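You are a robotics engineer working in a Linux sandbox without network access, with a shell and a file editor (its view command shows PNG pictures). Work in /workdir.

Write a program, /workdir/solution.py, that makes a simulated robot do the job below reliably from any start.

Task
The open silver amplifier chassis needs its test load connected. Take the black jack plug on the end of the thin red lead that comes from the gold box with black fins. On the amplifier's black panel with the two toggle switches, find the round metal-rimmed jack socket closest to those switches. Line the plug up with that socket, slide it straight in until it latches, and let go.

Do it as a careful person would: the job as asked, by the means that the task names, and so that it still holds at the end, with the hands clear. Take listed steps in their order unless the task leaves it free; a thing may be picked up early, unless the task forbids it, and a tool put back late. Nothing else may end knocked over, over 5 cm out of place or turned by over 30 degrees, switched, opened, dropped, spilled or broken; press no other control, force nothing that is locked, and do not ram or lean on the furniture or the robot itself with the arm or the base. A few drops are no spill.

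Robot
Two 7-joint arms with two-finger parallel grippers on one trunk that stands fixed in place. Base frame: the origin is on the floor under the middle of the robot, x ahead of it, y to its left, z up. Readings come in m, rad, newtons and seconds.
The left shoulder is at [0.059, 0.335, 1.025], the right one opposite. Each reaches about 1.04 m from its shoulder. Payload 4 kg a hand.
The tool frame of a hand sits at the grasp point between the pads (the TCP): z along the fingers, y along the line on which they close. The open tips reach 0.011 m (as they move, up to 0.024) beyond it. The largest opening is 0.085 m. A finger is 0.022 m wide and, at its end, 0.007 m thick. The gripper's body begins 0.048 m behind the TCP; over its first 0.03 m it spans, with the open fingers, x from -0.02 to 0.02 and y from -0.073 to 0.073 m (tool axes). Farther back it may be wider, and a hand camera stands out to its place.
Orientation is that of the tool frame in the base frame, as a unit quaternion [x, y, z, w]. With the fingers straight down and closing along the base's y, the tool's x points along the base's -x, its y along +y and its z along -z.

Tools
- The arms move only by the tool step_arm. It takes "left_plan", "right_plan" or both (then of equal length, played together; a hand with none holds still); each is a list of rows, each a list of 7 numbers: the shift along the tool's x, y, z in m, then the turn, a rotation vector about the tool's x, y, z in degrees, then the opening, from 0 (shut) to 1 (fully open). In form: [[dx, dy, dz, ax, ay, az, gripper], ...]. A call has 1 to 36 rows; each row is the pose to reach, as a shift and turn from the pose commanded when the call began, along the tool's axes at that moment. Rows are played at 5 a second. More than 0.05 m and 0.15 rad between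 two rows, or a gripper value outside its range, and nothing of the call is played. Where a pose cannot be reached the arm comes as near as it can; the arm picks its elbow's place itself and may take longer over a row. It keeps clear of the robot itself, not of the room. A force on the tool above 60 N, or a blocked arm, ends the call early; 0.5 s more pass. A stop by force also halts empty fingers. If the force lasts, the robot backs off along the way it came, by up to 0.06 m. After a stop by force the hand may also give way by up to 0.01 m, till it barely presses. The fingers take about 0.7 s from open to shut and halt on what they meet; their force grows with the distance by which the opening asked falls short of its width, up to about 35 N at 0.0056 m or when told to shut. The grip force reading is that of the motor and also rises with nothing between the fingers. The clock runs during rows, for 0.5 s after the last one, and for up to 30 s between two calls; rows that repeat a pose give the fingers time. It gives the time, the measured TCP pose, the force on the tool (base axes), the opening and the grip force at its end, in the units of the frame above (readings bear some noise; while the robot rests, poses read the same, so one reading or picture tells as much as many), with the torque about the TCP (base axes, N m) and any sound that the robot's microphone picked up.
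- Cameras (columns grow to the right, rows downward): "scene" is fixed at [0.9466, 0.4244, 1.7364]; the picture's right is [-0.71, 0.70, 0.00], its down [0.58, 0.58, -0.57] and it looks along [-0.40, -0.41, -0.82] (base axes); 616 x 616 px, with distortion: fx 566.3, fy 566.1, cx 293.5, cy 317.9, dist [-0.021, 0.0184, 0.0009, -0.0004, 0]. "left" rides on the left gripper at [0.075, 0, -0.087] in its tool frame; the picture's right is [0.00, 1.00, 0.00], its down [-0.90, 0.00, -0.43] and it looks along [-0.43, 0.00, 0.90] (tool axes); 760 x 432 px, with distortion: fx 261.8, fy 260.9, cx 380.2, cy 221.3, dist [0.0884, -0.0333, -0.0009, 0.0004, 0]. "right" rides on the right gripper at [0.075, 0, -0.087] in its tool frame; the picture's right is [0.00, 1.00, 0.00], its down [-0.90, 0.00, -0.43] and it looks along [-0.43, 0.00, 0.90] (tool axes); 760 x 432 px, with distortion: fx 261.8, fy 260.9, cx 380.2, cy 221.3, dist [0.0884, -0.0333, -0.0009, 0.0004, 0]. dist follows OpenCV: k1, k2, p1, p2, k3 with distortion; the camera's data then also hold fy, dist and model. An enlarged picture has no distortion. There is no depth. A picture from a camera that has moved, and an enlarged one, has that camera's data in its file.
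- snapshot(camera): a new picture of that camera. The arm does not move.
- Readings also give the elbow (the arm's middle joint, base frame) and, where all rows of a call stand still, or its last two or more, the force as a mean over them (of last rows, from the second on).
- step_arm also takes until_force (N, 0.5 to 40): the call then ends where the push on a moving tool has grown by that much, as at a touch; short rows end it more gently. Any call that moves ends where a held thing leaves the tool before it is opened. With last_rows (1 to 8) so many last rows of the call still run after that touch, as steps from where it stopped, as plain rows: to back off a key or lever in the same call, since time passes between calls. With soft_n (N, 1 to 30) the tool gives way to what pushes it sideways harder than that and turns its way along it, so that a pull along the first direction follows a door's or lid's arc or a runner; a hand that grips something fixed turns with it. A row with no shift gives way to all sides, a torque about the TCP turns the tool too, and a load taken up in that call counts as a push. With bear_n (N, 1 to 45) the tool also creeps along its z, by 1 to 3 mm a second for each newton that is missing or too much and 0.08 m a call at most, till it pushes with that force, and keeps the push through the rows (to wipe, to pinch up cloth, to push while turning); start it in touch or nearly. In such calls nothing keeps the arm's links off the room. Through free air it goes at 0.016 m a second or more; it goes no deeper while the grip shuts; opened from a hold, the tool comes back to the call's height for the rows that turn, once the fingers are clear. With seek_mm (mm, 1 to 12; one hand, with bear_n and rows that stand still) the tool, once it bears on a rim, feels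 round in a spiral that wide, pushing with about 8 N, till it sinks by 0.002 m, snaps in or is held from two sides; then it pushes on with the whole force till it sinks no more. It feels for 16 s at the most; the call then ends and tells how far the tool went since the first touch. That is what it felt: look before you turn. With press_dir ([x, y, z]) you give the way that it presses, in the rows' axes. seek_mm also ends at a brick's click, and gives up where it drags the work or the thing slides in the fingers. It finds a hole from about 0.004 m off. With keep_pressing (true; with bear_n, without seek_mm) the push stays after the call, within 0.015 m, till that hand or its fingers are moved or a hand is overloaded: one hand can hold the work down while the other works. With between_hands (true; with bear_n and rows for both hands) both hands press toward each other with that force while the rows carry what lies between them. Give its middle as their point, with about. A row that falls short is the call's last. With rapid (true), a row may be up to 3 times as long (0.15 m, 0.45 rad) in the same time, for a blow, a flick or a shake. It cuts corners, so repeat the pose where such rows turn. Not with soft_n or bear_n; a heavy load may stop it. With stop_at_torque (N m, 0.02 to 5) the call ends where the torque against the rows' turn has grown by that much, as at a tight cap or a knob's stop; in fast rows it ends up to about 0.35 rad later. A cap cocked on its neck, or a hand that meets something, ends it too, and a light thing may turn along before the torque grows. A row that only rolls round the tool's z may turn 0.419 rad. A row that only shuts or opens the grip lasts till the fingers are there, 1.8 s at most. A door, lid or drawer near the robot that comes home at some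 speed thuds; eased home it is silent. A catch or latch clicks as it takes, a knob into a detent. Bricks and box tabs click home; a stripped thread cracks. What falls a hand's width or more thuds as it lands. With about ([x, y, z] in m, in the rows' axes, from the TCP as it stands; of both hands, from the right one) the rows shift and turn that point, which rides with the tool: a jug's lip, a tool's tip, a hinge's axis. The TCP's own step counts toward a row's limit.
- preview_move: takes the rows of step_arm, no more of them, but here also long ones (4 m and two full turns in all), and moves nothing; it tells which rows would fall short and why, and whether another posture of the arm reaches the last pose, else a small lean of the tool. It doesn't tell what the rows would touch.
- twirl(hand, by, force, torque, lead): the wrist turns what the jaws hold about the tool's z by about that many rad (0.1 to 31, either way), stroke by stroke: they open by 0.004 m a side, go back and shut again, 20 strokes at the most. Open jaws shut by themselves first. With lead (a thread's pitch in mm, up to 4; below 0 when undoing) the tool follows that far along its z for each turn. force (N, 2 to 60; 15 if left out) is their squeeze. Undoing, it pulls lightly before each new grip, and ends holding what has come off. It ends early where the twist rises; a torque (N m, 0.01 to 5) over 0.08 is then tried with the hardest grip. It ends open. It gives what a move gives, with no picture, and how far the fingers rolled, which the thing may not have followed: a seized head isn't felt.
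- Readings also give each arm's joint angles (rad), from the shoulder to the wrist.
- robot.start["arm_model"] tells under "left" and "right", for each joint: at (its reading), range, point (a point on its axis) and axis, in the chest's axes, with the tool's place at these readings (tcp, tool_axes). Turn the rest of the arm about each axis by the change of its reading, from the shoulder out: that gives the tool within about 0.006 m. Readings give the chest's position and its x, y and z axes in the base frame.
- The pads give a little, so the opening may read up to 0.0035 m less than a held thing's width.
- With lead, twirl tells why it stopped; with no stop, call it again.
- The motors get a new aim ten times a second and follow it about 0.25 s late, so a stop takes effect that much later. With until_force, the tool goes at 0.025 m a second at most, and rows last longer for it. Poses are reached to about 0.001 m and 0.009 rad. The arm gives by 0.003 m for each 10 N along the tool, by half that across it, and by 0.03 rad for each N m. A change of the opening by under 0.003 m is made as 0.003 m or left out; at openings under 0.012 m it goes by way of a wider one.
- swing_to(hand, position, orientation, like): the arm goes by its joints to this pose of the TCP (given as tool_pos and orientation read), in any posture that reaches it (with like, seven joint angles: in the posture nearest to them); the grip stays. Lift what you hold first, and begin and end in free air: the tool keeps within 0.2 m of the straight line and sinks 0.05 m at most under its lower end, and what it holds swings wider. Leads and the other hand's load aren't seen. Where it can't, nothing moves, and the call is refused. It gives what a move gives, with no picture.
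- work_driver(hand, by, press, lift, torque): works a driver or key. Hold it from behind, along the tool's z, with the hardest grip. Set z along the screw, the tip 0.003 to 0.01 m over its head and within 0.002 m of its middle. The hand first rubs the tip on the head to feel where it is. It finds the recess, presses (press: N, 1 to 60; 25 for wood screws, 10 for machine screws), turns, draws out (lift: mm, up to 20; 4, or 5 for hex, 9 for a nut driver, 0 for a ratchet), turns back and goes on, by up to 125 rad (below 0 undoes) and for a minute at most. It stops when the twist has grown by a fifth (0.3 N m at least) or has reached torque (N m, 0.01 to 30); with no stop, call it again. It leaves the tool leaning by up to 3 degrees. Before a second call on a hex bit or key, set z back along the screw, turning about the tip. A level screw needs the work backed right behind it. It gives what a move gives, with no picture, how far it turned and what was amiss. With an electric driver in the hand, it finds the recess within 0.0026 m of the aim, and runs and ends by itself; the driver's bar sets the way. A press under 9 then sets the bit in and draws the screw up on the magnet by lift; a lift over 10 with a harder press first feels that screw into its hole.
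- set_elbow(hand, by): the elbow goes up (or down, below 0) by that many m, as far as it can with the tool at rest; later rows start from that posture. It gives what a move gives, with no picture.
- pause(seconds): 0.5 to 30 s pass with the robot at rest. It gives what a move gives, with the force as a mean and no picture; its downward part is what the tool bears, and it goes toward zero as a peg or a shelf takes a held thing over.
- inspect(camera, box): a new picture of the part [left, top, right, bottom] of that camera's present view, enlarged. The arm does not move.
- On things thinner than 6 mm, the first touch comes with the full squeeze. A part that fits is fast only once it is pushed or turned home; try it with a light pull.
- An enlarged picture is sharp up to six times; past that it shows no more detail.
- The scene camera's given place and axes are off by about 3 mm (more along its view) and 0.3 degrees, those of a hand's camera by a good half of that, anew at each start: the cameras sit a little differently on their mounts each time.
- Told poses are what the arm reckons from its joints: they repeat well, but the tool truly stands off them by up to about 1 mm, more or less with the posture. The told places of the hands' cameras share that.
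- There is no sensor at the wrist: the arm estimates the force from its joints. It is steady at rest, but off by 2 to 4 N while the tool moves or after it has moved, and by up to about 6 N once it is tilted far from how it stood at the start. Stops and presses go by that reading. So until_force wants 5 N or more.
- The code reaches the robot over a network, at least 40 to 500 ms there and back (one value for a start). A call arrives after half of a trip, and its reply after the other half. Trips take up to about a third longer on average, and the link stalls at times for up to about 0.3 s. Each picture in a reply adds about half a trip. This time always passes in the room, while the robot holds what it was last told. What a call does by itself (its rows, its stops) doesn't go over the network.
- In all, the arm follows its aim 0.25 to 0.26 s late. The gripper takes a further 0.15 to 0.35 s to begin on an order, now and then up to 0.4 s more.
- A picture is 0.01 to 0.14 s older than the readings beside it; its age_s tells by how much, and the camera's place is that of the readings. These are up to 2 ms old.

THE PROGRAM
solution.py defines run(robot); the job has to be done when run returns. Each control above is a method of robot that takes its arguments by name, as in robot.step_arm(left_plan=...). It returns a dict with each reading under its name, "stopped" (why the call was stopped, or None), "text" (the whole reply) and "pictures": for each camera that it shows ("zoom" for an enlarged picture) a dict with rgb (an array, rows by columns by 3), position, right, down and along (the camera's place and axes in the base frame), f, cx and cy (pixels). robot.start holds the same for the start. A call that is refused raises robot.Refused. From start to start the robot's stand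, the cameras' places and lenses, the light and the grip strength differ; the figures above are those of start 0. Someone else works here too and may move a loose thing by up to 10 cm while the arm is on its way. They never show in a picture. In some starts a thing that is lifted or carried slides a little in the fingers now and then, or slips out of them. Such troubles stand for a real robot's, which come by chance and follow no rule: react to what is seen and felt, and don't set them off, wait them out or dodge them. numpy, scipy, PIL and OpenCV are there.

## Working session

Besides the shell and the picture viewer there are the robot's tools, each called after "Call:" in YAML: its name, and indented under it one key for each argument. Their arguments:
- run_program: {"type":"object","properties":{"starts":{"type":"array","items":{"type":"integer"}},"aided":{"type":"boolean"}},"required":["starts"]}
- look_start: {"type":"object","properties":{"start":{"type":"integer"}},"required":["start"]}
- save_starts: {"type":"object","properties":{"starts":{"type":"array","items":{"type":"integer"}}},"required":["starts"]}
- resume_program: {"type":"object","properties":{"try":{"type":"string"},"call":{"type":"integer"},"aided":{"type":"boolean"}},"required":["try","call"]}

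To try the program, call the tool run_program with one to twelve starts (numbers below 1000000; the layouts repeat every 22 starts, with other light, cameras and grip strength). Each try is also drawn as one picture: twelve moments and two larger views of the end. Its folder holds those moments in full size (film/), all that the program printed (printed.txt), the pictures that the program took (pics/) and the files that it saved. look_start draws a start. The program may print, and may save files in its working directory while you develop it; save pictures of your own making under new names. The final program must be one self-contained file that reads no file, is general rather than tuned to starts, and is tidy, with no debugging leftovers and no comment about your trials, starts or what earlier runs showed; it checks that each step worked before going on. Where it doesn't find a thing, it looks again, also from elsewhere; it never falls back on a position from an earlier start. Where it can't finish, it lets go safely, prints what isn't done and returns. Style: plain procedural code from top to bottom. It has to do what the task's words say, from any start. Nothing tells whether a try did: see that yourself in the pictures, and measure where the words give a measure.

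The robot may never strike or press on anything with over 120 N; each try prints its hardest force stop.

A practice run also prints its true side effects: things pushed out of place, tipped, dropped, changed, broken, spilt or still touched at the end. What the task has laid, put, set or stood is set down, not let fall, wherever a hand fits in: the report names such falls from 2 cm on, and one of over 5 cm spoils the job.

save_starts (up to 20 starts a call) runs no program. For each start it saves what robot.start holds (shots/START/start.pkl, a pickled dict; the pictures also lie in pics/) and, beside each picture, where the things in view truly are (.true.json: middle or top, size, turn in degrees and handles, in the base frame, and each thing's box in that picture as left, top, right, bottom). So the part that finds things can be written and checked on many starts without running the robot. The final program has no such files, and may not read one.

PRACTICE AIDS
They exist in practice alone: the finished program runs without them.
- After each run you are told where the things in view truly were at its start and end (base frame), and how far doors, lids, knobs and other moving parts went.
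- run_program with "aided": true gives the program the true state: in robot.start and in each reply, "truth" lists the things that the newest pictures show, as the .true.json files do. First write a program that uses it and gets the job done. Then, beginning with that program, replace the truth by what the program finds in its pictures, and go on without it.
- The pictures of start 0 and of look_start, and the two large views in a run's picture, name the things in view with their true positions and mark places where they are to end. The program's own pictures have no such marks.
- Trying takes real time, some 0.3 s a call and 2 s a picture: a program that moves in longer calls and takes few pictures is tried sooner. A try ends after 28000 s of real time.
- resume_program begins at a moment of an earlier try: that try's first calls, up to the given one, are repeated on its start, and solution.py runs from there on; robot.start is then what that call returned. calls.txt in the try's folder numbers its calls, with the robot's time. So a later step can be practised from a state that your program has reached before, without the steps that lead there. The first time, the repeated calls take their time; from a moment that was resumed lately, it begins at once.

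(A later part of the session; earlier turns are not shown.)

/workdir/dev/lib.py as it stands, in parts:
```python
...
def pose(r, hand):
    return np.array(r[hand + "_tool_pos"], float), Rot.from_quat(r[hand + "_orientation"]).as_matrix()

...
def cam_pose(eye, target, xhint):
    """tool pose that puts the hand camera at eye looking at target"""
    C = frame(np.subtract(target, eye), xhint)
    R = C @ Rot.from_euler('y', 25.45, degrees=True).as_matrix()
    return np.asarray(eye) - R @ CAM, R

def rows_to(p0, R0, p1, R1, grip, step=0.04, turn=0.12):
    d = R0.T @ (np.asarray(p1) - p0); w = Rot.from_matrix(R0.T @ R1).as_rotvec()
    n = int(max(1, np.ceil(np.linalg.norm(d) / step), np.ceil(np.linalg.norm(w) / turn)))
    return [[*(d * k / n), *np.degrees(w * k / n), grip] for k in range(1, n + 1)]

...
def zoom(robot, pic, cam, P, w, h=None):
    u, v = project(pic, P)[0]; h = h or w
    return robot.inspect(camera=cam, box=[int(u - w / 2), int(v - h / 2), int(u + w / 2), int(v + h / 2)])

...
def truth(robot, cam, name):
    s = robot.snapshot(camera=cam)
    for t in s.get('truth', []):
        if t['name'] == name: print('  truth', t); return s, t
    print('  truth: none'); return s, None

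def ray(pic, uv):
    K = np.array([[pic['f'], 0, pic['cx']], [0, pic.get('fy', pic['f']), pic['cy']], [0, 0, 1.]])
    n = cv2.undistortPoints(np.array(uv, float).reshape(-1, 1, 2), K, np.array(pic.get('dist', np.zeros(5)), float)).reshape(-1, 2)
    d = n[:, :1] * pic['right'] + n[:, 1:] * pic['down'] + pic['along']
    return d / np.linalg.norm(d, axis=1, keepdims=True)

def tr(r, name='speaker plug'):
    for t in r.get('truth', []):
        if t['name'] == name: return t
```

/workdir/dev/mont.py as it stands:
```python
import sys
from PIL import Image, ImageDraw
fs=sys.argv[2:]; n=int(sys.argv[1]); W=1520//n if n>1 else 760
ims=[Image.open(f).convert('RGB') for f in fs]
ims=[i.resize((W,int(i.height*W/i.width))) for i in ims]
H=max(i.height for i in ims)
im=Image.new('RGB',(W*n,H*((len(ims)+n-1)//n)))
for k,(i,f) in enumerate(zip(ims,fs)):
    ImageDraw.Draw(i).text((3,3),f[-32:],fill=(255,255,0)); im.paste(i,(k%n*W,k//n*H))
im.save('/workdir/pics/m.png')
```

Call:
run_program:
  starts: [0]
  aided: true

```text
start 0: the program ran to its end; ended at 70 s after 42 calls; force stops 0; side effects: load plug is still touched; picture: runs/007_start0/film.png
truly, at the start (base frame, m): speaker plug middle [0.628, 0.43, 0.752], turned -177.0 degrees; internal speaker jack middle [0.714, -0.274, 0.896], turned -91.0 degrees; fuse cap middle [0.694, -0.15, 0.896], turned -91.0 degrees
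truly, at the end (base frame, m): speaker plug middle [0.666, -0.281, 0.89], turned -62.0 degrees; internal speaker jack middle [0.718, -0.274, 0.896], turned -92.0 degrees; amplifier standby switch middle [0.692, -0.234, 0.892], turned to 18.0 degrees (shut -18.0, open 18.0); amplifier power switch middle [0.693, -0.207, 0.886], turned to -18.0 degrees (shut -18.0, open 18.0); valve shield middle [0.736, -0.268, 0.836], turned -92.0 degrees; valve shield middle [0.734, -0.313, 0.836], turned -92.0 degrees; fuse cap middle [0.698, -0.15, 0.896], turned -92.0 degrees; valve shield middle [0.733, -0.358, 0.836], turned -92.0 degrees; power valve middle [0.738, -0.183, 0.831], turned -92.0 degrees; amplifier chassis middle [0.79, -0.281, 0.858], turned -92.0 degrees; power valve middle [0.74, -0.113, 0.831], turned -92.0 degrees; valve shield middle [0.731, -0.444, 0.837], turned -92.0 degrees; fibreboard middle [0.805, -0.356, 0.753], turned -91.0 degrees; treble knob middle [0.883, -0.315, 0.89], turned to -50.0 degrees (shut -140.0, open 140.0); bass knob middle [0.886, -0.215, 0.89], turned to -50.0 degrees (shut -140.0, open 140.0); valve shield middle [0.729, -0.491, 0.837], turned -92.0 degrees
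truly, parts that move: amplifier standby switch turns from -18 (shut) to 18 (open) degrees: 18 at the start, 18 to 18 on the way, 18 at the end; amplifier power switch turns from -18 (shut) to 18 (open) degrees: -18 at the start, -18 to -18 on the way, -18 at the end; volume knob turns from -140 (shut) to 140 (open) degrees: -140 at the start, -140 to -140 on the way, -140 at the end; treble knob turns from -140 (shut) to 140 (open) degrees: -50 at the start, -50 to -50 on the way, -50 at the end; reverb knob turns from -140 (shut) to 140 (open) degrees: -50 at the start, -50 to -50 on the way, -50 at the end; bass knob turns from -140 (shut) to 140 (open) degrees: -50 at the start, -50 to -50 on the way, -50 at the end
 [ 5.  1. 26.]  [] []
2 [ 0.6408 -0.2597  0.9113] [-3.91, 1.8, 0.23] [0.04, -0.62, 0.44] [0.656, -0.274, 0.895] 90 [ 4.  0. 26.]  [] []
3 [ 0.6421 -0.2597  0.9111] [-3.89, 2.62, -0.26] [-0.11, -0.71, 0.42] [0.658, -0.273, 0.895] 90 [ 5. -0. 26.]  [] []
4 [ 0.6443 -0.2595  0.9118] [-4.29, 2.01, -0.14] [-0.08, -0.71, 0.32] [0.66, -0.274, 0.896] 90 [ 5.  1. 26.]  [] []
5 [ 0.6465 -0.2601  0.9116] [-4.73, 1.88, -0.5] [-0.07, -0.66, 0.43] [0.662, -0.274, 0.896] 90 [ 5.  0. 26.]  [] []
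6 [ 0.6473 -0.2605  0.9119] [-6.56, 2.34, 0.32] [-0.06, -0.56, 0.4] [0.663, -0.274, 0.896] 90 [ 5. -0. 26.]  [] []
7 [ 0.6475 -0.2607  0.9118] [-9.86, 2.88, 0.94] [-0.07, -0.56, 0.39] [0.663, -0.274, 0.896] 90 [ 5. -0. 25.]  [] []
8 [ 0.6475 -0.2612  0.9114] [-11.39, 3.27, 1.58] [-0.06, -0.48, 0.39] [0.663, -0.275, 0.896] 90 [ 5.  1. 25.]  [] []
9 [ 0.6477 -0.2621  0.9106] [-13.2, 3.49, 1.88] [-0.02, -0.43, 0.36] [0.663, -0.276, 0.895] 91 [ 5.  0. 25.]  [] []
10 [ 0.648  -0.2628  0.9097] [-15.1, 3.9, 1.34] [0.05, -0.31, 0.29] [0.663, -0.276, 0.894] 92 [ 5. -0. 25.]  [] []
11 [ 0.6484 -0.2637  0.9093] [-16.5, 4.62, 0.96] [0.09, -0.28, 0.24] [0.663, -0.277, 0.894] 93 [ 5.  0. 24.]  [] []
12 [ 0.6487 -0.2642  0.908 ] [-18.23, 4.39, 0.17] [0.01, -0.27, 0.23] [0.663, -0.277, 0.893] 95 [ 5.  0. 24.]  [] []
13 [ 0.6493 -0.2644  0.9073] [-19.59, 4.21, -0.48] [0.05, -0.24, 0.2] [0.663, -0.277, 0.892] 96 [ 5. -0. 24.]  [] []
14 [ 0.6498 -0.265   0.9065] [-21.13, 4.13, -0.36] [0.06, -0.24, 0.21] [0.664, -0.278, 0.892] 97 [ 5.  1. 24.]  [] []
15 [ 0.6504 -0.266   0.9061] [-22.53, 4.15, -0.91] [0.08, -0.21, 0.22] [0.664, -0.279, 0.891] 97 [ 4.  0. 24.]  [] []
16 [ 0.6509 -0.2663  0.9058] [-24.26, 4.2, -0.97] [0.15, -0.17, 0.19] [0.664, -0.279, 0.891] 98 [ 4.  0. 23.]  [] []
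17 [ 0.6518 -0.267   0.9047] [-25.65, 3.9, -1.58] [0.1, -0.13, 0.18] [0.665, -0.28, 0.89] 99 [ 4.  1. 23.]  [] []
18 [ 0.6525 -0.2676  0.9044] [-26.86, 3.18, -2.2] [0.04, -0.18, 0.08] [0.665, -0.28, 0.89] 100 [ 4.  0. 22.]  [] []
19 [ 0.6553 -0.2678  0.9053] [-25.81, 2.64, -2.31] [-0.04, -0.26, 0.22] [0.665, -0.28, 0.892] 98 [ 2.  1. 20.]  [] []
20 [ 0.6559 -0.2683  0.905 ] [-26.7, 2.73, -2.31] [-0.03, -0.29, 0.21] [0.666, -0.28, 0.891] 99 [ 2. -0. 21.]  [] []
21 [ 0.657  -0.2692  0.9038] [-27.76, 2.3, -2.64] [0.1, -0.18, 0.2] [0.666, -0.281, 0.89] 100 [ 1.  0. 20.]  [] []
  truth {'name': 'speaker plug', 'centre': [0.666, -0.281, 0.89], 'size': [0.013, 0.013, 0.07], 'yaw': -62.0, 'tilt': 100, 'foot_top_z': [0.875, 0.905]}
```

```bash
cd /workdir; head -22 runs/007_start0/printed.txt | cut -c1-200; python3 dev/mont.py 2 $(ls runs/007_start0/pics/0*.png | tail -6)
```

```text
  truth {'name': 'speaker plug', 'centre': [0.628, 0.43, 0.752], 'size': [0.013, 0.013, 0.07], 'yaw': -177.0, 'tilt': 90, 'foot_top_z': [0.745, 0.758]}
20.9 [0.628 0.413 0.792] e 0.001 plug [0.628, 0.43, 0.752] -177.0 90 loc [-2.  0. 43.] 0.0334 0.0  
21.9 [0.63  0.414 0.772] e 0.001 plug [0.628, 0.43, 0.752] -177.0 90 loc [ 6. -1. 25.] 0.0334 0.1  
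23.5 [0.629 0.414 0.772] e 0.0 plug [0.628, 0.43, 0.752] -8.0 89 loc [ 6.  0. 25.] 0.0133 34.7  
24.5 [0.629 0.414 0.772] e 0.001 plug [0.628, 0.43, 0.752] -12.0 89 loc [ 6.  0. 25.] 0.0133 35.0  
26.1 [0.628 0.413 0.792] e 0.001 plug [0.628, 0.428, 0.771] -16.0 89 loc [ 5.  0. 25.] 0.0133 34.6  
28.8 [0.572 0.198 0.839] e 0.001 plug [0.586, 0.206, 0.818] -70.0 89 loc [ 5. -0. 26.] 0.0133 35.0  
30.8 [0.604 0.027 0.88 ] e 0.001 plug [0.62, 0.027, 0.86] -96.0 90 loc [ 5. -0. 25.] 0.0133 34.5  
32.8 [ 0.6   -0.117  0.909] e 0.001 plug [0.616, -0.124, 0.89] -91.0 89 loc [ 5. -0. 25.] 0.0133 34.5  
34.4 [ 0.612 -0.259  0.91 ] e 0.001 plug [0.627, -0.273, 0.895] -91.0 90 loc [ 5.  1. 25.] 0.0133 35.2  
35.4 [ 0.612 -0.259  0.911] e 0.001 plug [0.627, -0.273, 0.895] -91.0 90 loc [ 5.  0. 25.] 0.0133 34.6  
[0.503, 0.946, -0.548, 1.264, 0.937, 0.29, -1.618]
  truth {'name': 'speaker plug', 'centre': [0.627, -0.273, 0.895], 'size': [0.013, 0.013, 0.07], 'yaw': -91.0, 'tilt': 90, 'foot_top_z': [0.886, 0.905]}
  truth {'name': 'speaker plug', 'centre': [0.627, -0.273, 0.895], 'size': [0.013, 0.013, 0.07], 'yaw': -91.0, 'tilt': 90, 'foot_top_z': [0.886, 0.905]}
38.2 [ 0.634 -0.26   0.912] e 0.0 plug [0.65, -0.274, 0.896] -92.0 90 loc [ 5.  1. 26.] 0.0133 34.5  
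0 [ 0.6366 -0.2601  0.9114] [-3.46, 1.32, -0.44] [0.05, -0.55, 0.38] [0.652, -0.274, 0.896] 90 [ 5.  1. 25.]  [] []
1 [ 0.6388 -0.2596  0.9115] [-3.9, 1.42, 0.3] [0.04, -0.56, 0.38] [0.654, -0.274, 0.896] 90 [ 5.  1. 26.]  [] []
2 [ 0.6408 -0.2597  0.9113] [-3.91, 1.8, 0.23] [0.04, -0.62, 0.44] [0.656, -0.274, 0.895] 90 [ 4.  0. 26.]  [] []
3 [ 0.6421 -0.2597  0.9111] [-3.89, 2.62, -0.26] [-0.11, -0.71, 0.42] [0.658, -0.273, 0.895] 90 [ 5. -0. 26.]  [] []
4 [ 0.6443 -0.2595  0.9118] [-4.29, 2.01, -0.14] [-0.08, -0.71, 0.32] [0.66, -0.274, 0.896] 90 [ 5.  1. 26.]  [] []
5 [ 0.6465 -0.2601  0.9116] [-4.73, 1.88, -0.5] [-0.07, -0.66, 0.43] [0.662, -0.274, 0.896] 90 [ 5.  0. 26.]  [] []
6 [ 0.6473 -0.2605  0.9119] [-6.56, 2.34, 0.32] [-0.06, -0.56, 0.4] [0.663, -0.274, 0.896] 90 [ 5. -0. 26.]  [] []
```

View /workdir/pics/m.png

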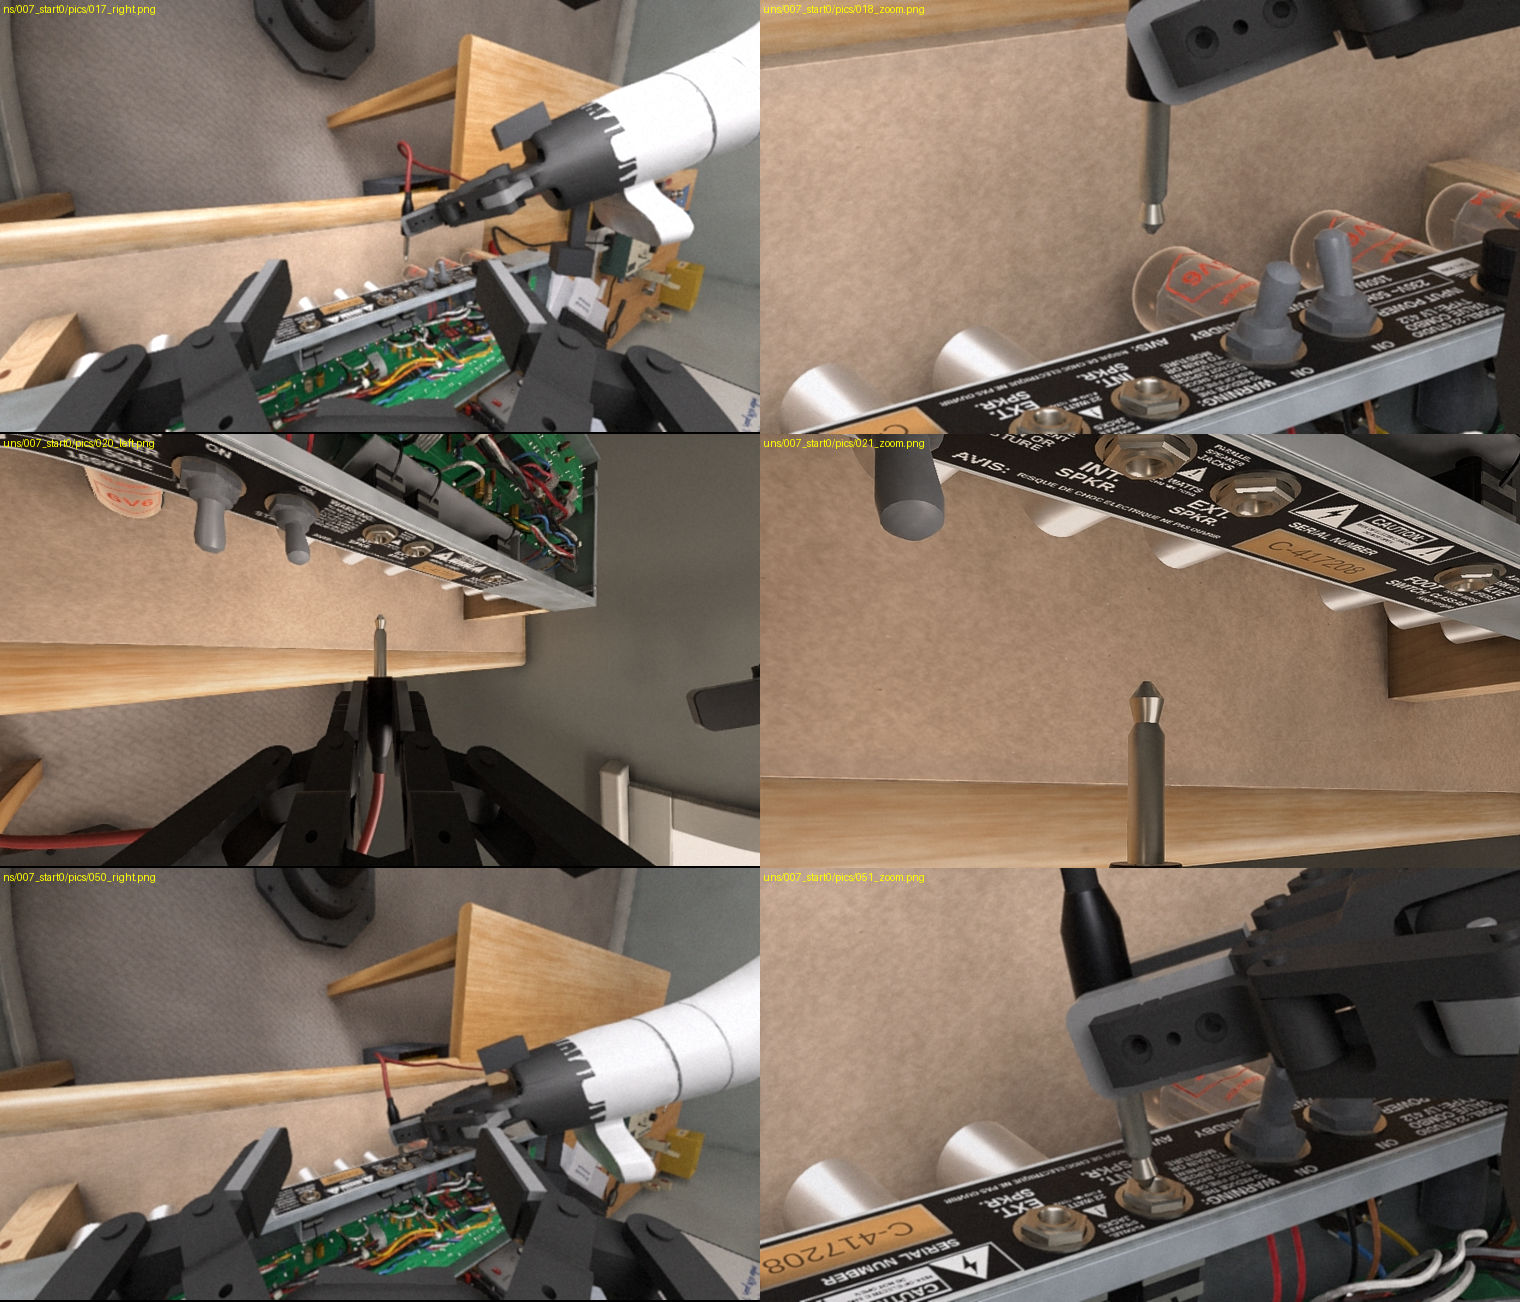

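```bash
cd /workdir; sed -n 12,26p runs/007_start0/calls.txt | tr '\n' ';'; cat >> dev/lib.py <<'E'

def extra(r):
    return [l for l in r['text'].split('\n') if not l.startswith(('left_', 'right_', 'left j', 'right j', 'chest', 'clock'))]
def show(tag, r):
    tt = tr(r) or {}; q, Q = pose(r, 'left')
    print(tag, r['clock'], np.round(q, 4), r.get('left_mean force', r['left_ft_force']), r['left_opening'], tt.get('centre'), tt.get('tilt'), tt and np.round(Q.T @ (tt['centre'] - q) * 1000), extra(r))
E
cat > dev/e5.py <<'E'
def run(robot):
    r = robot.start
    ja = np.array([np.cos(np.radians(-1)), np.sin(np.radians(-1)), 0]); jack = np.array([0.6975, -0.2737, 0.896])
    s, tt = truth(robot, 'right', 'speaker plug')
    q, Q = pose(r, 'left'); a = [float(v) for v in Q.T @ ja]
    r = robot.step_arm(left_plan=[[0, 0, 0, 0, 0, 0, 0]] * 3); show('still', r)
    r = robot.step_arm(left_plan=[[0, 0, 0, 0, 0, 0, 0]] * 10, bear_n=15, seek_mm=3, press_dir=a); show('seek', r); print(list(r))
    zoom(robot, s['pictures']['right'], 'right', jack - 0.02 * ja, 150, 86)
    r = robot.step_arm(left_plan=[[0, 0, 0, 0, 0, 0, 0]] * 3); show('still', r)
    r = robot.step_arm(left_plan=[[0, 0, 0, 0, 0, 0, 0]] * 15, bear_n=20, soft_n=3, press_dir=a); show('bear', r)
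    zoom(robot, s['pictures']['right'], 'right', jack - 0.02 * ja, 150, 86)
E
cat dev/lib.py dev/e5.py > solution.py
```

```text
12 34.4 s step_arm;13 35.4 s step_arm;14 35.7 s snapshot;15 36.2 s inspect;16 36.6 s snapshot;17 37.1 s inspect;18 38.2 s step_arm;19 39.6 s step_arm;20 41.0 s step_arm;21 42.4 s step_arm;22 43.8 s step_arm;23 45.2 s step_arm;24 46.6 s step_arm;25 48.0 s step_arm;26 49.4 s step_arm;
```

Call:
resume_program:
  try: "runs/007_start0"
  call: 22
  aided: true

```text
start 0: the program ran to its end; ended at 60 s after 7 calls; force stops 0; side effects: load plug is still touched; picture: runs/008_start0/film.png
truly, at the start (base frame, m): speaker plug middle [0.628, 0.43, 0.752], turned -177.0 degrees; internal speaker jack middle [0.714, -0.274, 0.896], turned -91.0 degrees; fuse cap middle [0.694, -0.15, 0.896], turned -91.0 degrees
truly, at the end (base frame, m): speaker plug middle [0.683, -0.274, 0.897], turned -91.0 degrees; internal speaker jack middle [0.715, -0.274, 0.896], turned -91.0 degrees; amplifier standby switch middle [0.689, -0.234, 0.892], turned to 18.0 degrees (shut -18.0, open 18.0); amplifier power switch middle [0.69, -0.207, 0.886], turned to -18.0 degrees (shut -18.0, open 18.0); valve shield middle [0.733, -0.268, 0.836], turned -91.0 degrees; valve shield middle [0.732, -0.313, 0.836], turned -91.0 degrees; fuse cap middle [0.695, -0.15, 0.896], turned -91.0 degrees; amplifier chassis middle [0.787, -0.281, 0.858], turned -91.0 degrees; power valve middle [0.735, -0.183, 0.831], turned -91.0 degrees; valve shield middle [0.731, -0.358, 0.836], turned -91.0 degrees; power valve middle [0.737, -0.113, 0.831], turned -91.0 degrees; valve shield middle [0.729, -0.444, 0.836], turned -91.0 degrees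; treble knob middle [0.88, -0.314, 0.89], turned to -50.0 degrees (shut -140.0, open 140.0); bass knob middle [0.883, -0.215, 0.89], turned to -50.0 degrees (shut -140.0, open 140.0); fibreboard middle [0.804, -0.356, 0.753], turned -91.0 degrees; valve shield middle [0.727, -0.491, 0.836], turned -91.0 degrees
truly, parts that move: amplifier standby switch turns from -18 (shut) to 18 (open) degrees: 18 at the start, 18 to 18 on the way, 18 at the end; amplifier power switch turns from -18 (shut) to 18 (open) degrees: -18 at the start, -18 to -18 on the way, -18 at the end; volume knob turns from -140 (shut) to 140 (open) degrees: -140 at the start, -140 to -140 on the way, -140 at the end; treble knob turns from -140 (shut) to 140 (open) degrees: -50 at the start, -50 to -50 on the way, -50 at the end; bass knob turns from -140 (shut) to 140 (open) degrees: -50 at the start, -50 to -50 on the way, -50 at the end
  truth {'name': 'speaker plug', 'centre': [0.658, -0.273, 0.895], 'size': [0.013, 0.013, 0.07], 'yaw': -91.0, 'tilt': 90, 'foot_top_z': [0.886, 0.905]}
still 45.6 [ 0.6423 -0.2596  0.9113] [-3.88, 2.65, -0.33] 0.0133 [0.658, -0.273, 0.895] 90 [ 5. -0. 26.] []
seek 53.6 [ 0.654  -0.2577  0.9165] [-10.02, 2.82, 0.16] 0.0129 [0.668, -0.272, 0.899] 84 [ 4.  0. 26.] ['the left tool went since the first touch: [0.0066, 0.0039, 0.0048]', 'stopped in row 10 (left hand): it sank and bears again, or is held from two sides; the commanded pose is now the measured one']
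['stopped', 'text', 'clock', 'left_tool_pos', 'left_orientation', 'left_ft_force', 'left_mean force', 'left_torque', 'left_opening', 'left_grip_force', 'left_joint angles', 'left_elbow', 'right_tool_pos', 'right_orientation', 'right_ft_force', 'right_mean force', 'right_torque', 'right_opening', 'right_grip_force', 'right_joint angles', 'right_elbow', "left joints allow a turn about the tool's z of", 'the left tool went since the first touch', 'chest position', 'chest axes', 'stopped in row 10 (left hand)', 'truth', 'pictures']
still 55.5 [ 0.654  -0.2577  0.9164] [-3.36, 0.34, -1.4] 0.0129 [0.668, -0.272, 0.899] 84 [ 4.  0. 26.] []
bear 59.3 [ 0.6699 -0.2605  0.9132] [-14.59, 3.63, -0.37] 0.0129 [0.683, -0.274, 0.897] 89 [ 4.  1. 24.] []
```

```bash
cd /workdir; python3 dev/mont.py 2 runs/008_start0/pics/*zoom.png runs/004_start0/pics/005_zoom.png runs/004_start0/pics/008_zoom.png; ls runs/008_start0/pics/*zoom.png; cat > dev/t2.py <<'E'
import sys; sys.path.insert(0,'dev')
from lib import *
import json
def load(f):
    d=json.load(open(f+'.json')); d={k:np.array(v) if isinstance(v,list) else v for k,v in d.items()}; d['rgb']=cv2.imread(f+'.png')[...,::-1].copy(); return d
p=load('runs/004_start0/pics/008_zoom')
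for uv in ((247,218),(275,218),(303,218),(407,218),(478,218),(497,218),(510,218)):
    d=ray(p,uv)[0]; print(uv,np.round(p['position']+d*(0.7515-p['position'][2])/d[2],4))
E
python3 dev/t2.py
```

```text
runs/008_start0/pics/033_zoom.png
runs/008_start0/pics/037_zoom.png
(247, 218) [0.6283 0.3889 0.7515]
(275, 218) [0.6283 0.3973 0.7515]
(303, 218) [0.6283 0.4057 0.7515]
(407, 218) [0.6284 0.4371 0.7515]
(478, 218) [0.6284 0.4584 0.7515]
(497, 218) [0.6284 0.4642 0.7515]
(510, 218) [0.6284 0.4681 0.7515]
```

View /workdir/pics/m.png

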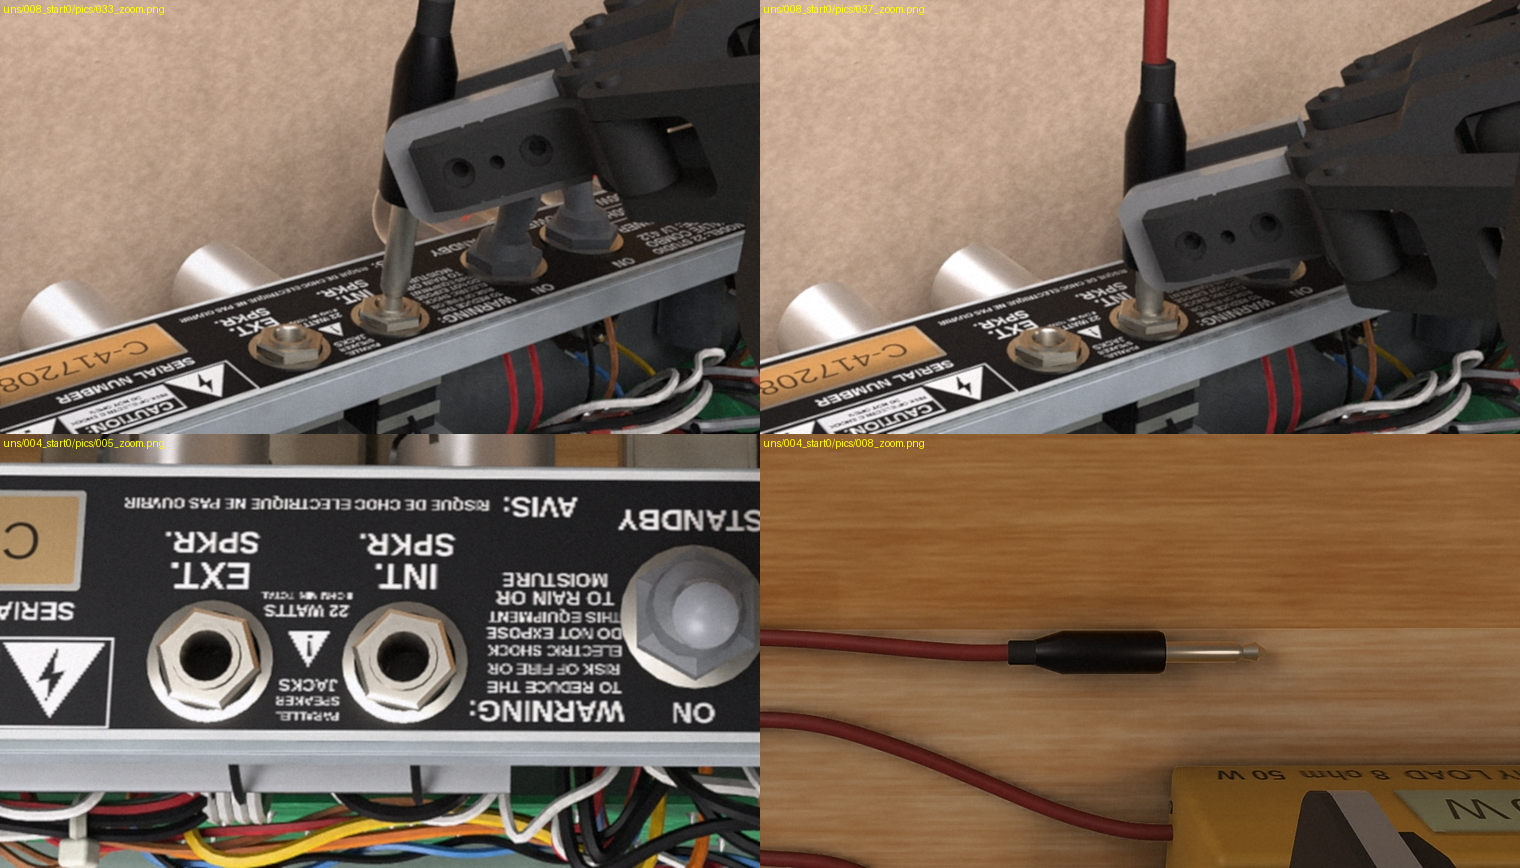

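```bash
cd /workdir; tail -3 runs/008_start0/calls.txt | tr '\n' ';'; cat > dev/e6.py <<'E'
def run(robot):
    r = robot.start
    ja = np.array([np.cos(np.radians(-1)), np.sin(np.radians(-1)), 0]); jack = np.array([0.6975, -0.2737, 0.896])
    s, tt = truth(robot, 'right', 'speaker plug')
    q, Q = pose(r, 'left'); a = [float(v) for v in Q.T @ ja]
    for f in (10, 12, 14, 16, 18):
        r = robot.step_arm(left_plan=[[0, 0, 0, 0, 0, 0, 0]] * 15, bear_n=f, soft_n=2, press_dir=a); show('bear %d' % f, r); print('   ', tr(r, 'internal speaker jack'))
    zoom(robot, s['pictures']['right'], 'right', jack - 0.02 * ja, 150, 86)
    for k in range(5):
        r = robot.step_arm(left_plan=[[*(-0.0015 * np.array(a)), 0, 0, 0, 0]] * 3); show('pull', r)
E
cat dev/lib.py dev/e6.py > solution.py
```

```text
27 55.5 s step_arm;28 59.3 s step_arm;29 59.6 s inspect;
```

Call:
resume_program:
  try: "runs/008_start0"
  call: 29
  aided: true

```text
start 0: the program ran to its end; ended at 87 s after 12 calls; force stops 0; side effects: load plug is still touched; picture: runs/009_start0/film.png
truly, at the start (base frame, m): speaker plug middle [0.628, 0.43, 0.752], turned -177.0 degrees; internal speaker jack middle [0.714, -0.274, 0.896], turned -91.0 degrees; fuse cap middle [0.694, -0.15, 0.896], turned -91.0 degrees
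truly, at the end (base frame, m): speaker plug middle [0.686, -0.273, 0.897], turned -92.0 degrees; internal speaker jack middle [0.718, -0.274, 0.896], turned -92.0 degrees; amplifier standby switch middle [0.692, -0.233, 0.892], turned to 18.0 degrees (shut -18.0, open 18.0); amplifier power switch middle [0.693, -0.206, 0.886], turned to -18.0 degrees (shut -18.0, open 18.0); driver valve middle [0.736, -0.267, 0.843], turned -92.0 degrees; valve shield middle [0.736, -0.267, 0.836], turned -92.0 degrees; fuse cap middle [0.698, -0.15, 0.896], turned -92.0 degrees; valve shield middle [0.734, -0.313, 0.836], turned -92.0 degrees; amplifier chassis middle [0.79, -0.281, 0.858], turned -92.0 degrees; power valve middle [0.738, -0.183, 0.831], turned -92.0 degrees; valve shield middle [0.733, -0.358, 0.836], turned -92.0 degrees; power valve middle [0.74, -0.113, 0.831], turned -92.0 degrees; treble knob middle [0.883, -0.315, 0.89], turned to -50.0 degrees (shut -140.0, open 140.0); bass knob middle [0.886, -0.215, 0.89], turned to -50.0 degrees (shut -140.0, open 140.0); fibreboard middle [0.805, -0.356, 0.753], turned -91.0 degrees; valve shield middle [0.729, -0.49, 0.836], turned -92.0 degrees
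truly, parts that move: amplifier standby switch turns from -18 (shut) to 18 (open) degrees: 18 at the start, 18 to 18 on the way, 18 at the end; amplifier power switch turns from -18 (shut) to 18 (open) degrees: -18 at the start, -18 to -18 on the way, -18 at the end; treble knob turns from -140 (shut) to 140 (open) degrees: -50 at the start, -50 to -50 on the way, -50 at the end; bass knob turns from -140 (shut) to 140 (open) degrees: -50 at the start, -50 to -50 on the way, -50 at the end
  truth {'name': 'speaker plug', 'centre': [0.683, -0.274, 0.897], 'size': [0.013, 0.013, 0.07], 'yaw': -91.0, 'tilt': 89, 'foot_top_z': [0.887, 0.906]}
bear 10 64.0 [ 0.6703 -0.2604  0.9129] [-10.52, -1.44, -1.42] 0.0129 [0.683, -0.274, 0.897] 89 [ 4.  1. 24.] []
    {'name': 'internal speaker jack', 'centre': [0.715, -0.274, 0.896], 'size': [0.016, 0.016, 0.033], 'yaw': -91.0, 'tilt': 90, 'foot_top_z': [0.888, 0.904]}
bear 12 67.8 [ 0.6706 -0.2602  0.9131] [-11.76, -0.64, -1.07] 0.0129 [0.684, -0.274, 0.897] 89 [ 4.  1. 25.] []
    {'name': 'internal speaker jack', 'centre': [0.716, -0.274, 0.896], 'size': [0.016, 0.016, 0.033], 'yaw': -92.0, 'tilt': 90, 'foot_top_z': [0.888, 0.904]}
bear 14 71.6 [ 0.6711 -0.2602  0.9132] [-13.96, 0.67, -0.68] 0.0129 [0.684, -0.274, 0.897] 89 [ 4.  1. 25.] []
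    {'name': 'internal speaker jack', 'centre': [0.716, -0.274, 0.896], 'size': [0.016, 0.016, 0.033], 'yaw': -92.0, 'tilt': 90, 'foot_top_z': [0.888, 0.904]}
bear 16 75.4 [ 0.6715 -0.2601  0.9131] [-15.57, 1.41, -0.39] 0.0129 [0.685, -0.274, 0.897] 89 [ 4.  1. 25.] []
    {'name': 'internal speaker jack', 'centre': [0.716, -0.274, 0.896], 'size': [0.016, 0.016, 0.033], 'yaw': -92.0, 'tilt': 90, 'foot_top_z': [0.888, 0.904]}
bear 18 79.2 [ 0.6721 -0.2599  0.9132] [-17.7, 1.56, -0.53] 0.0129 [0.685, -0.273, 0.897] 89 [ 4.  0. 24.] []
    {'name': 'internal speaker jack', 'centre': [0.717, -0.274, 0.896], 'size': [0.016, 0.016, 0.033], 'yaw': -92.0, 'tilt': 90, 'foot_top_z': [0.888, 0.904]}
pull 81.0 [ 0.6724 -0.2598  0.9131] [-13.87, -1.47, -1.37] 0.0129 [0.686, -0.273, 0.897] 89 [ 5.  0. 24.] []
pull 82.4 [ 0.6724 -0.2597  0.9131] [-11.58, -2.8, -1.83] 0.0129 [0.686, -0.273, 0.897] 89 [ 5.  0. 24.] []
pull 83.8 [ 0.6725 -0.2596  0.9131] [-9.56, -3.86, -2.25] 0.0129 [0.686, -0.273, 0.897] 89 [ 4.  0. 25.] []
pull 85.2 [ 0.6725 -0.2595  0.9131] [-7.55, -4.99, -2.71] 0.0129 [0.686, -0.273, 0.897] 89 [ 4.  1. 25.] []
pull 86.6 [ 0.6725 -0.2594  0.913 ] [-5.2, -5.58, -2.98] 0.0129 [0.686, -0.273, 0.897] 89 [ 4.  1. 25.] []
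```

```bash
cd /workdir; cat > dev/e6.py <<'E'
def run(robot):
    r = robot.start
    ja = np.array([np.cos(np.radians(-1)), np.sin(np.radians(-1)), 0]); jack = np.array([0.6975, -0.2737, 0.896])
    s, tt = truth(robot, 'right', 'speaker plug')
    l = robot.snapshot(camera='left')
    q, Q = pose(r, 'left'); a = np.array(Q.T @ ja)
    for k in range(8):
        r = robot.step_arm(left_plan=[[*(0.003 * a), 0, 0, 0, 0]]); show('push', r); print('   ', tr(r, 'internal speaker jack')['centre'], r['left_torque'])
    zoom(robot, s['pictures']['right'], 'right', jack - 0.02 * ja, 150, 86)
    l = robot.snapshot(camera='left')
E
cat dev/lib.py dev/e6.py > solution.py
```

```text
(no output)
```

Call:
resume_program:
  try: "runs/008_start0"
  call: 29
  aided: true

```text
start 0: the program ran to its end; ended at 70 s after 12 calls; force stops 0; side effects: amp is still touched; load plug is still touched; picture: runs/010_start0/film.png
truly, at the start (base frame, m): speaker plug middle [0.628, 0.43, 0.752], turned -177.0 degrees; internal speaker jack middle [0.714, -0.274, 0.896], turned -91.0 degrees; fuse cap middle [0.694, -0.15, 0.896], turned -91.0 degrees
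truly, at the end (base frame, m): speaker plug middle [0.703, -0.277, 0.896], turned -90.0 degrees; internal speaker jack middle [0.725, -0.276, 0.896], turned -91.0 degrees; amplifier standby switch middle [0.699, -0.236, 0.892], turned to 18.0 degrees (shut -18.0, open 18.0); amplifier power switch middle [0.699, -0.209, 0.886], turned to -18.0 degrees (shut -18.0, open 18.0); driver valve middle [0.743, -0.269, 0.844], turned -91.0 degrees; valve shield middle [0.743, -0.269, 0.836], turned -91.0 degrees; valve shield middle [0.743, -0.315, 0.836], turned -91.0 degrees; fuse cap middle [0.703, -0.152, 0.896], turned -91.0 degrees; amplifier chassis middle [0.797, -0.282, 0.858], turned -91.0 degrees; power valve middle [0.744, -0.185, 0.831], turned -91.0 degrees; valve shield middle [0.742, -0.36, 0.836], turned -91.0 degrees; power valve middle [0.744, -0.115, 0.831], turned -91.0 degrees; treble knob middle [0.891, -0.314, 0.89], turned to -50.0 degrees (shut -140.0, open 140.0); bass knob middle [0.892, -0.214, 0.89], turned to -50.0 degrees (shut -140.0, open 140.0); fibreboard middle [0.805, -0.356, 0.753], turned -91.0 degrees; reverb knob middle [0.893, -0.114, 0.89], turned to -50.0 degrees (shut -140.0, open 140.0)
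truly, parts that move: amplifier standby switch turns from -18 (shut) to 18 (open) degrees: 18 at the start, 18 to 18 on the way, 18 at the end; amplifier power switch turns from -18 (shut) to 18 (open) degrees: -18 at the start, -18 to -18 on the way, -18 at the end; treble knob turns from -140 (shut) to 140 (open) degrees: -50 at the start, -50 to -50 on the way, -50 at the end; bass knob turns from -140 (shut) to 140 (open) degrees: -50 at the start, -50 to -50 on the way, -50 at the end; reverb knob turns from -140 (shut) to 140 (open) degrees: -50 at the start, -50 to -50 on the way, -50 at the end
  truth {'name': 'speaker plug', 'centre': [0.683, -0.274, 0.897], 'size': [0.013, 0.013, 0.07], 'yaw': -91.0, 'tilt': 89, 'foot_top_z': [0.887, 0.906]}
push 61.6 [ 0.6707 -0.2607  0.9131] [-21.6, 4.5, 0.1] 0.0129 [0.684, -0.274, 0.896] 90 [ 4. -0. 25.] []
    [0.715, -0.274, 0.896] [0.21, -0.22, 0.08]
push 62.6 [ 0.6747 -0.2611  0.9126] [-19.7, 4.2, 0.3] 0.0129 [0.688, -0.274, 0.896] 90 [ 5. -0. 24.] []
    [0.715, -0.274, 0.896] [0.16, -0.18, -0.05]
push 63.6 [ 0.6786 -0.2607  0.9124] [-18.1, 3.4, -0.5] 0.0129 [0.691, -0.274, 0.896] 90 [ 4.  0. 24.] []
    [0.716, -0.274, 0.896] [0.03, -0.23, 0.02]
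push 64.6 [ 0.6802 -0.2611  0.9125] [-21.8, 6.7, -0.2] 0.0129 [0.693, -0.274, 0.896] 90 [ 4. -0. 24.] ['heard: snap']
    [0.716, -0.274, 0.896] [0.06, -0.25, 0.11]
push 65.6 [ 0.6806 -0.2612  0.9127] [-26.2, 8.3, 1.0] 0.0129 [0.693, -0.274, 0.896] 90 [ 4. -0. 24.] []
    [0.716, -0.275, 0.896] [0.14, -0.2, 0.07]
push 66.6 [ 0.6812 -0.2615  0.9126] [-28.7, 9.7, 1.3] 0.0129 [0.694, -0.275, 0.896] 90 [ 4.  0. 25.] []
    [0.716, -0.275, 0.896] [0.15, -0.25, 0.04]
push 67.7 [ 0.6896 -0.2633  0.9126] [-20.6, 2.6, 0.3] 0.0129 [0.702, -0.276, 0.896] 90 [ 4. -0. 24.] []
    [0.725, -0.276, 0.896] [0.0, -0.28, 0.07]
push 68.6 [ 0.6898 -0.2633  0.9127] [-24.9, 4.8, 0.8] 0.0129 [0.702, -0.276, 0.896] 90 [ 4. -0. 24.] []
    [0.725, -0.276, 0.896] [0.01, -0.29, 0.18]
```

```bash
cd /workdir; cat > dev/t3.py <<'E'
import sys; sys.path.insert(0,'dev')
from lib import *
np.set_printoptions(precision=4,suppress=True,linewidth=200)
M=[]
for s in range(40):
    S=pickle.load(open(f'shots/{s}/start.pkl','rb'))
    for h in ('left','right'):
        p,R=pose(S,h); c=S['pictures'][h]; g=c['rgb'].astype(float)
        M.append(np.r_[R.T@(c['position']-p),R.T@c['along'],c['f'],c['cx'],c['cy'],c['dist'][:2],g.shape[:2],g.mean(),(g.max(2)>250).mean(),g[...,0].mean()/g[...,2].mean(), np.median(np.abs(cv2.Laplacian(g[20:100,500:700].mean(2),cv2.CV_64F)))])
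M=np.array(M); print(M.min(0)); print(M.max(0))
for k in (-4,-3,-2,-1): o=np.argsort(M[:,k]); print(k,o[:4]/2,o[-4:]/2)
E
python3 dev/t3.py
cat > dev/e7.py <<'E'
def run(robot):
    r = robot.start
    T = {t['name']: t for t in r['truth']}
    plug = np.array(T['speaker plug']['centre']); jack = np.array([0.6975, plug[1] - 0.704, 0.896])
    def mv(r, hand, p, R):
        r = robot.step_arm(**{hand + "_plan": [[float(v) for v in q] for q in rows_to(*pose(r, hand), p, R, 1)]})
        q, Q = pose(r, hand)
        if np.linalg.norm(q - p) > 0.004: print('short', hand, p, q - p)
        return r
    for y in (-0.22, -0.34):
        r = mv(r, 'right', *cam_pose([0.45, y, 1.18], [0.85, y, 0.92], [0, 0, -1])); robot.snapshot(camera='right')
    for dy in (-0.02, 0.07):
        r = mv(r, 'right', *cam_pose(jack + [-0.25, dy, 0.05], jack + [0, dy, 0.01], [0, 0, -1]))
        pic = robot.snapshot(camera='right')['pictures']['right']
        zoom(robot, pic, 'right', jack + [0, 0.025, 0], 380, 216)
    zoom(robot, pic, 'right', jack, 130, 74)
    for y in (0.25, 0.37):
        r = mv(r, 'left', *cam_pose([0.57, y, 1.10], [0.69, y, 0.75], [-1, 0, 0])); robot.snapshot(camera='left')
E
cat dev/lib.py dev/e7.py > solution.py
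```

```text
[  0.0741  -0.0008  -0.0884  -0.4318  -0.0027   0.9019 261.8    380.2    221.3      0.0884  -0.0333 432.     760.      85.846    0.       1.1354   2.    ]
[  0.0762   0.0008  -0.0872  -0.4283   0.0029   0.9037 261.8    380.2    221.3      0.0884  -0.0333 432.     760.     148.6933   0.182    1.7197   6.3333]
-4 [22.   6.   1.   0.5] [33.5 14.5  4.   4.5]
-3 [0.5 1.  1.5 3. ] [25.   4.5 39.   4. ]
-2 [ 4.5 14.5 18.5 38.5] [15.   0.  13.5 36. ]
-1 [31.5  4.5 23.  30. ] [24.5 34.  30.5 29. ]
```

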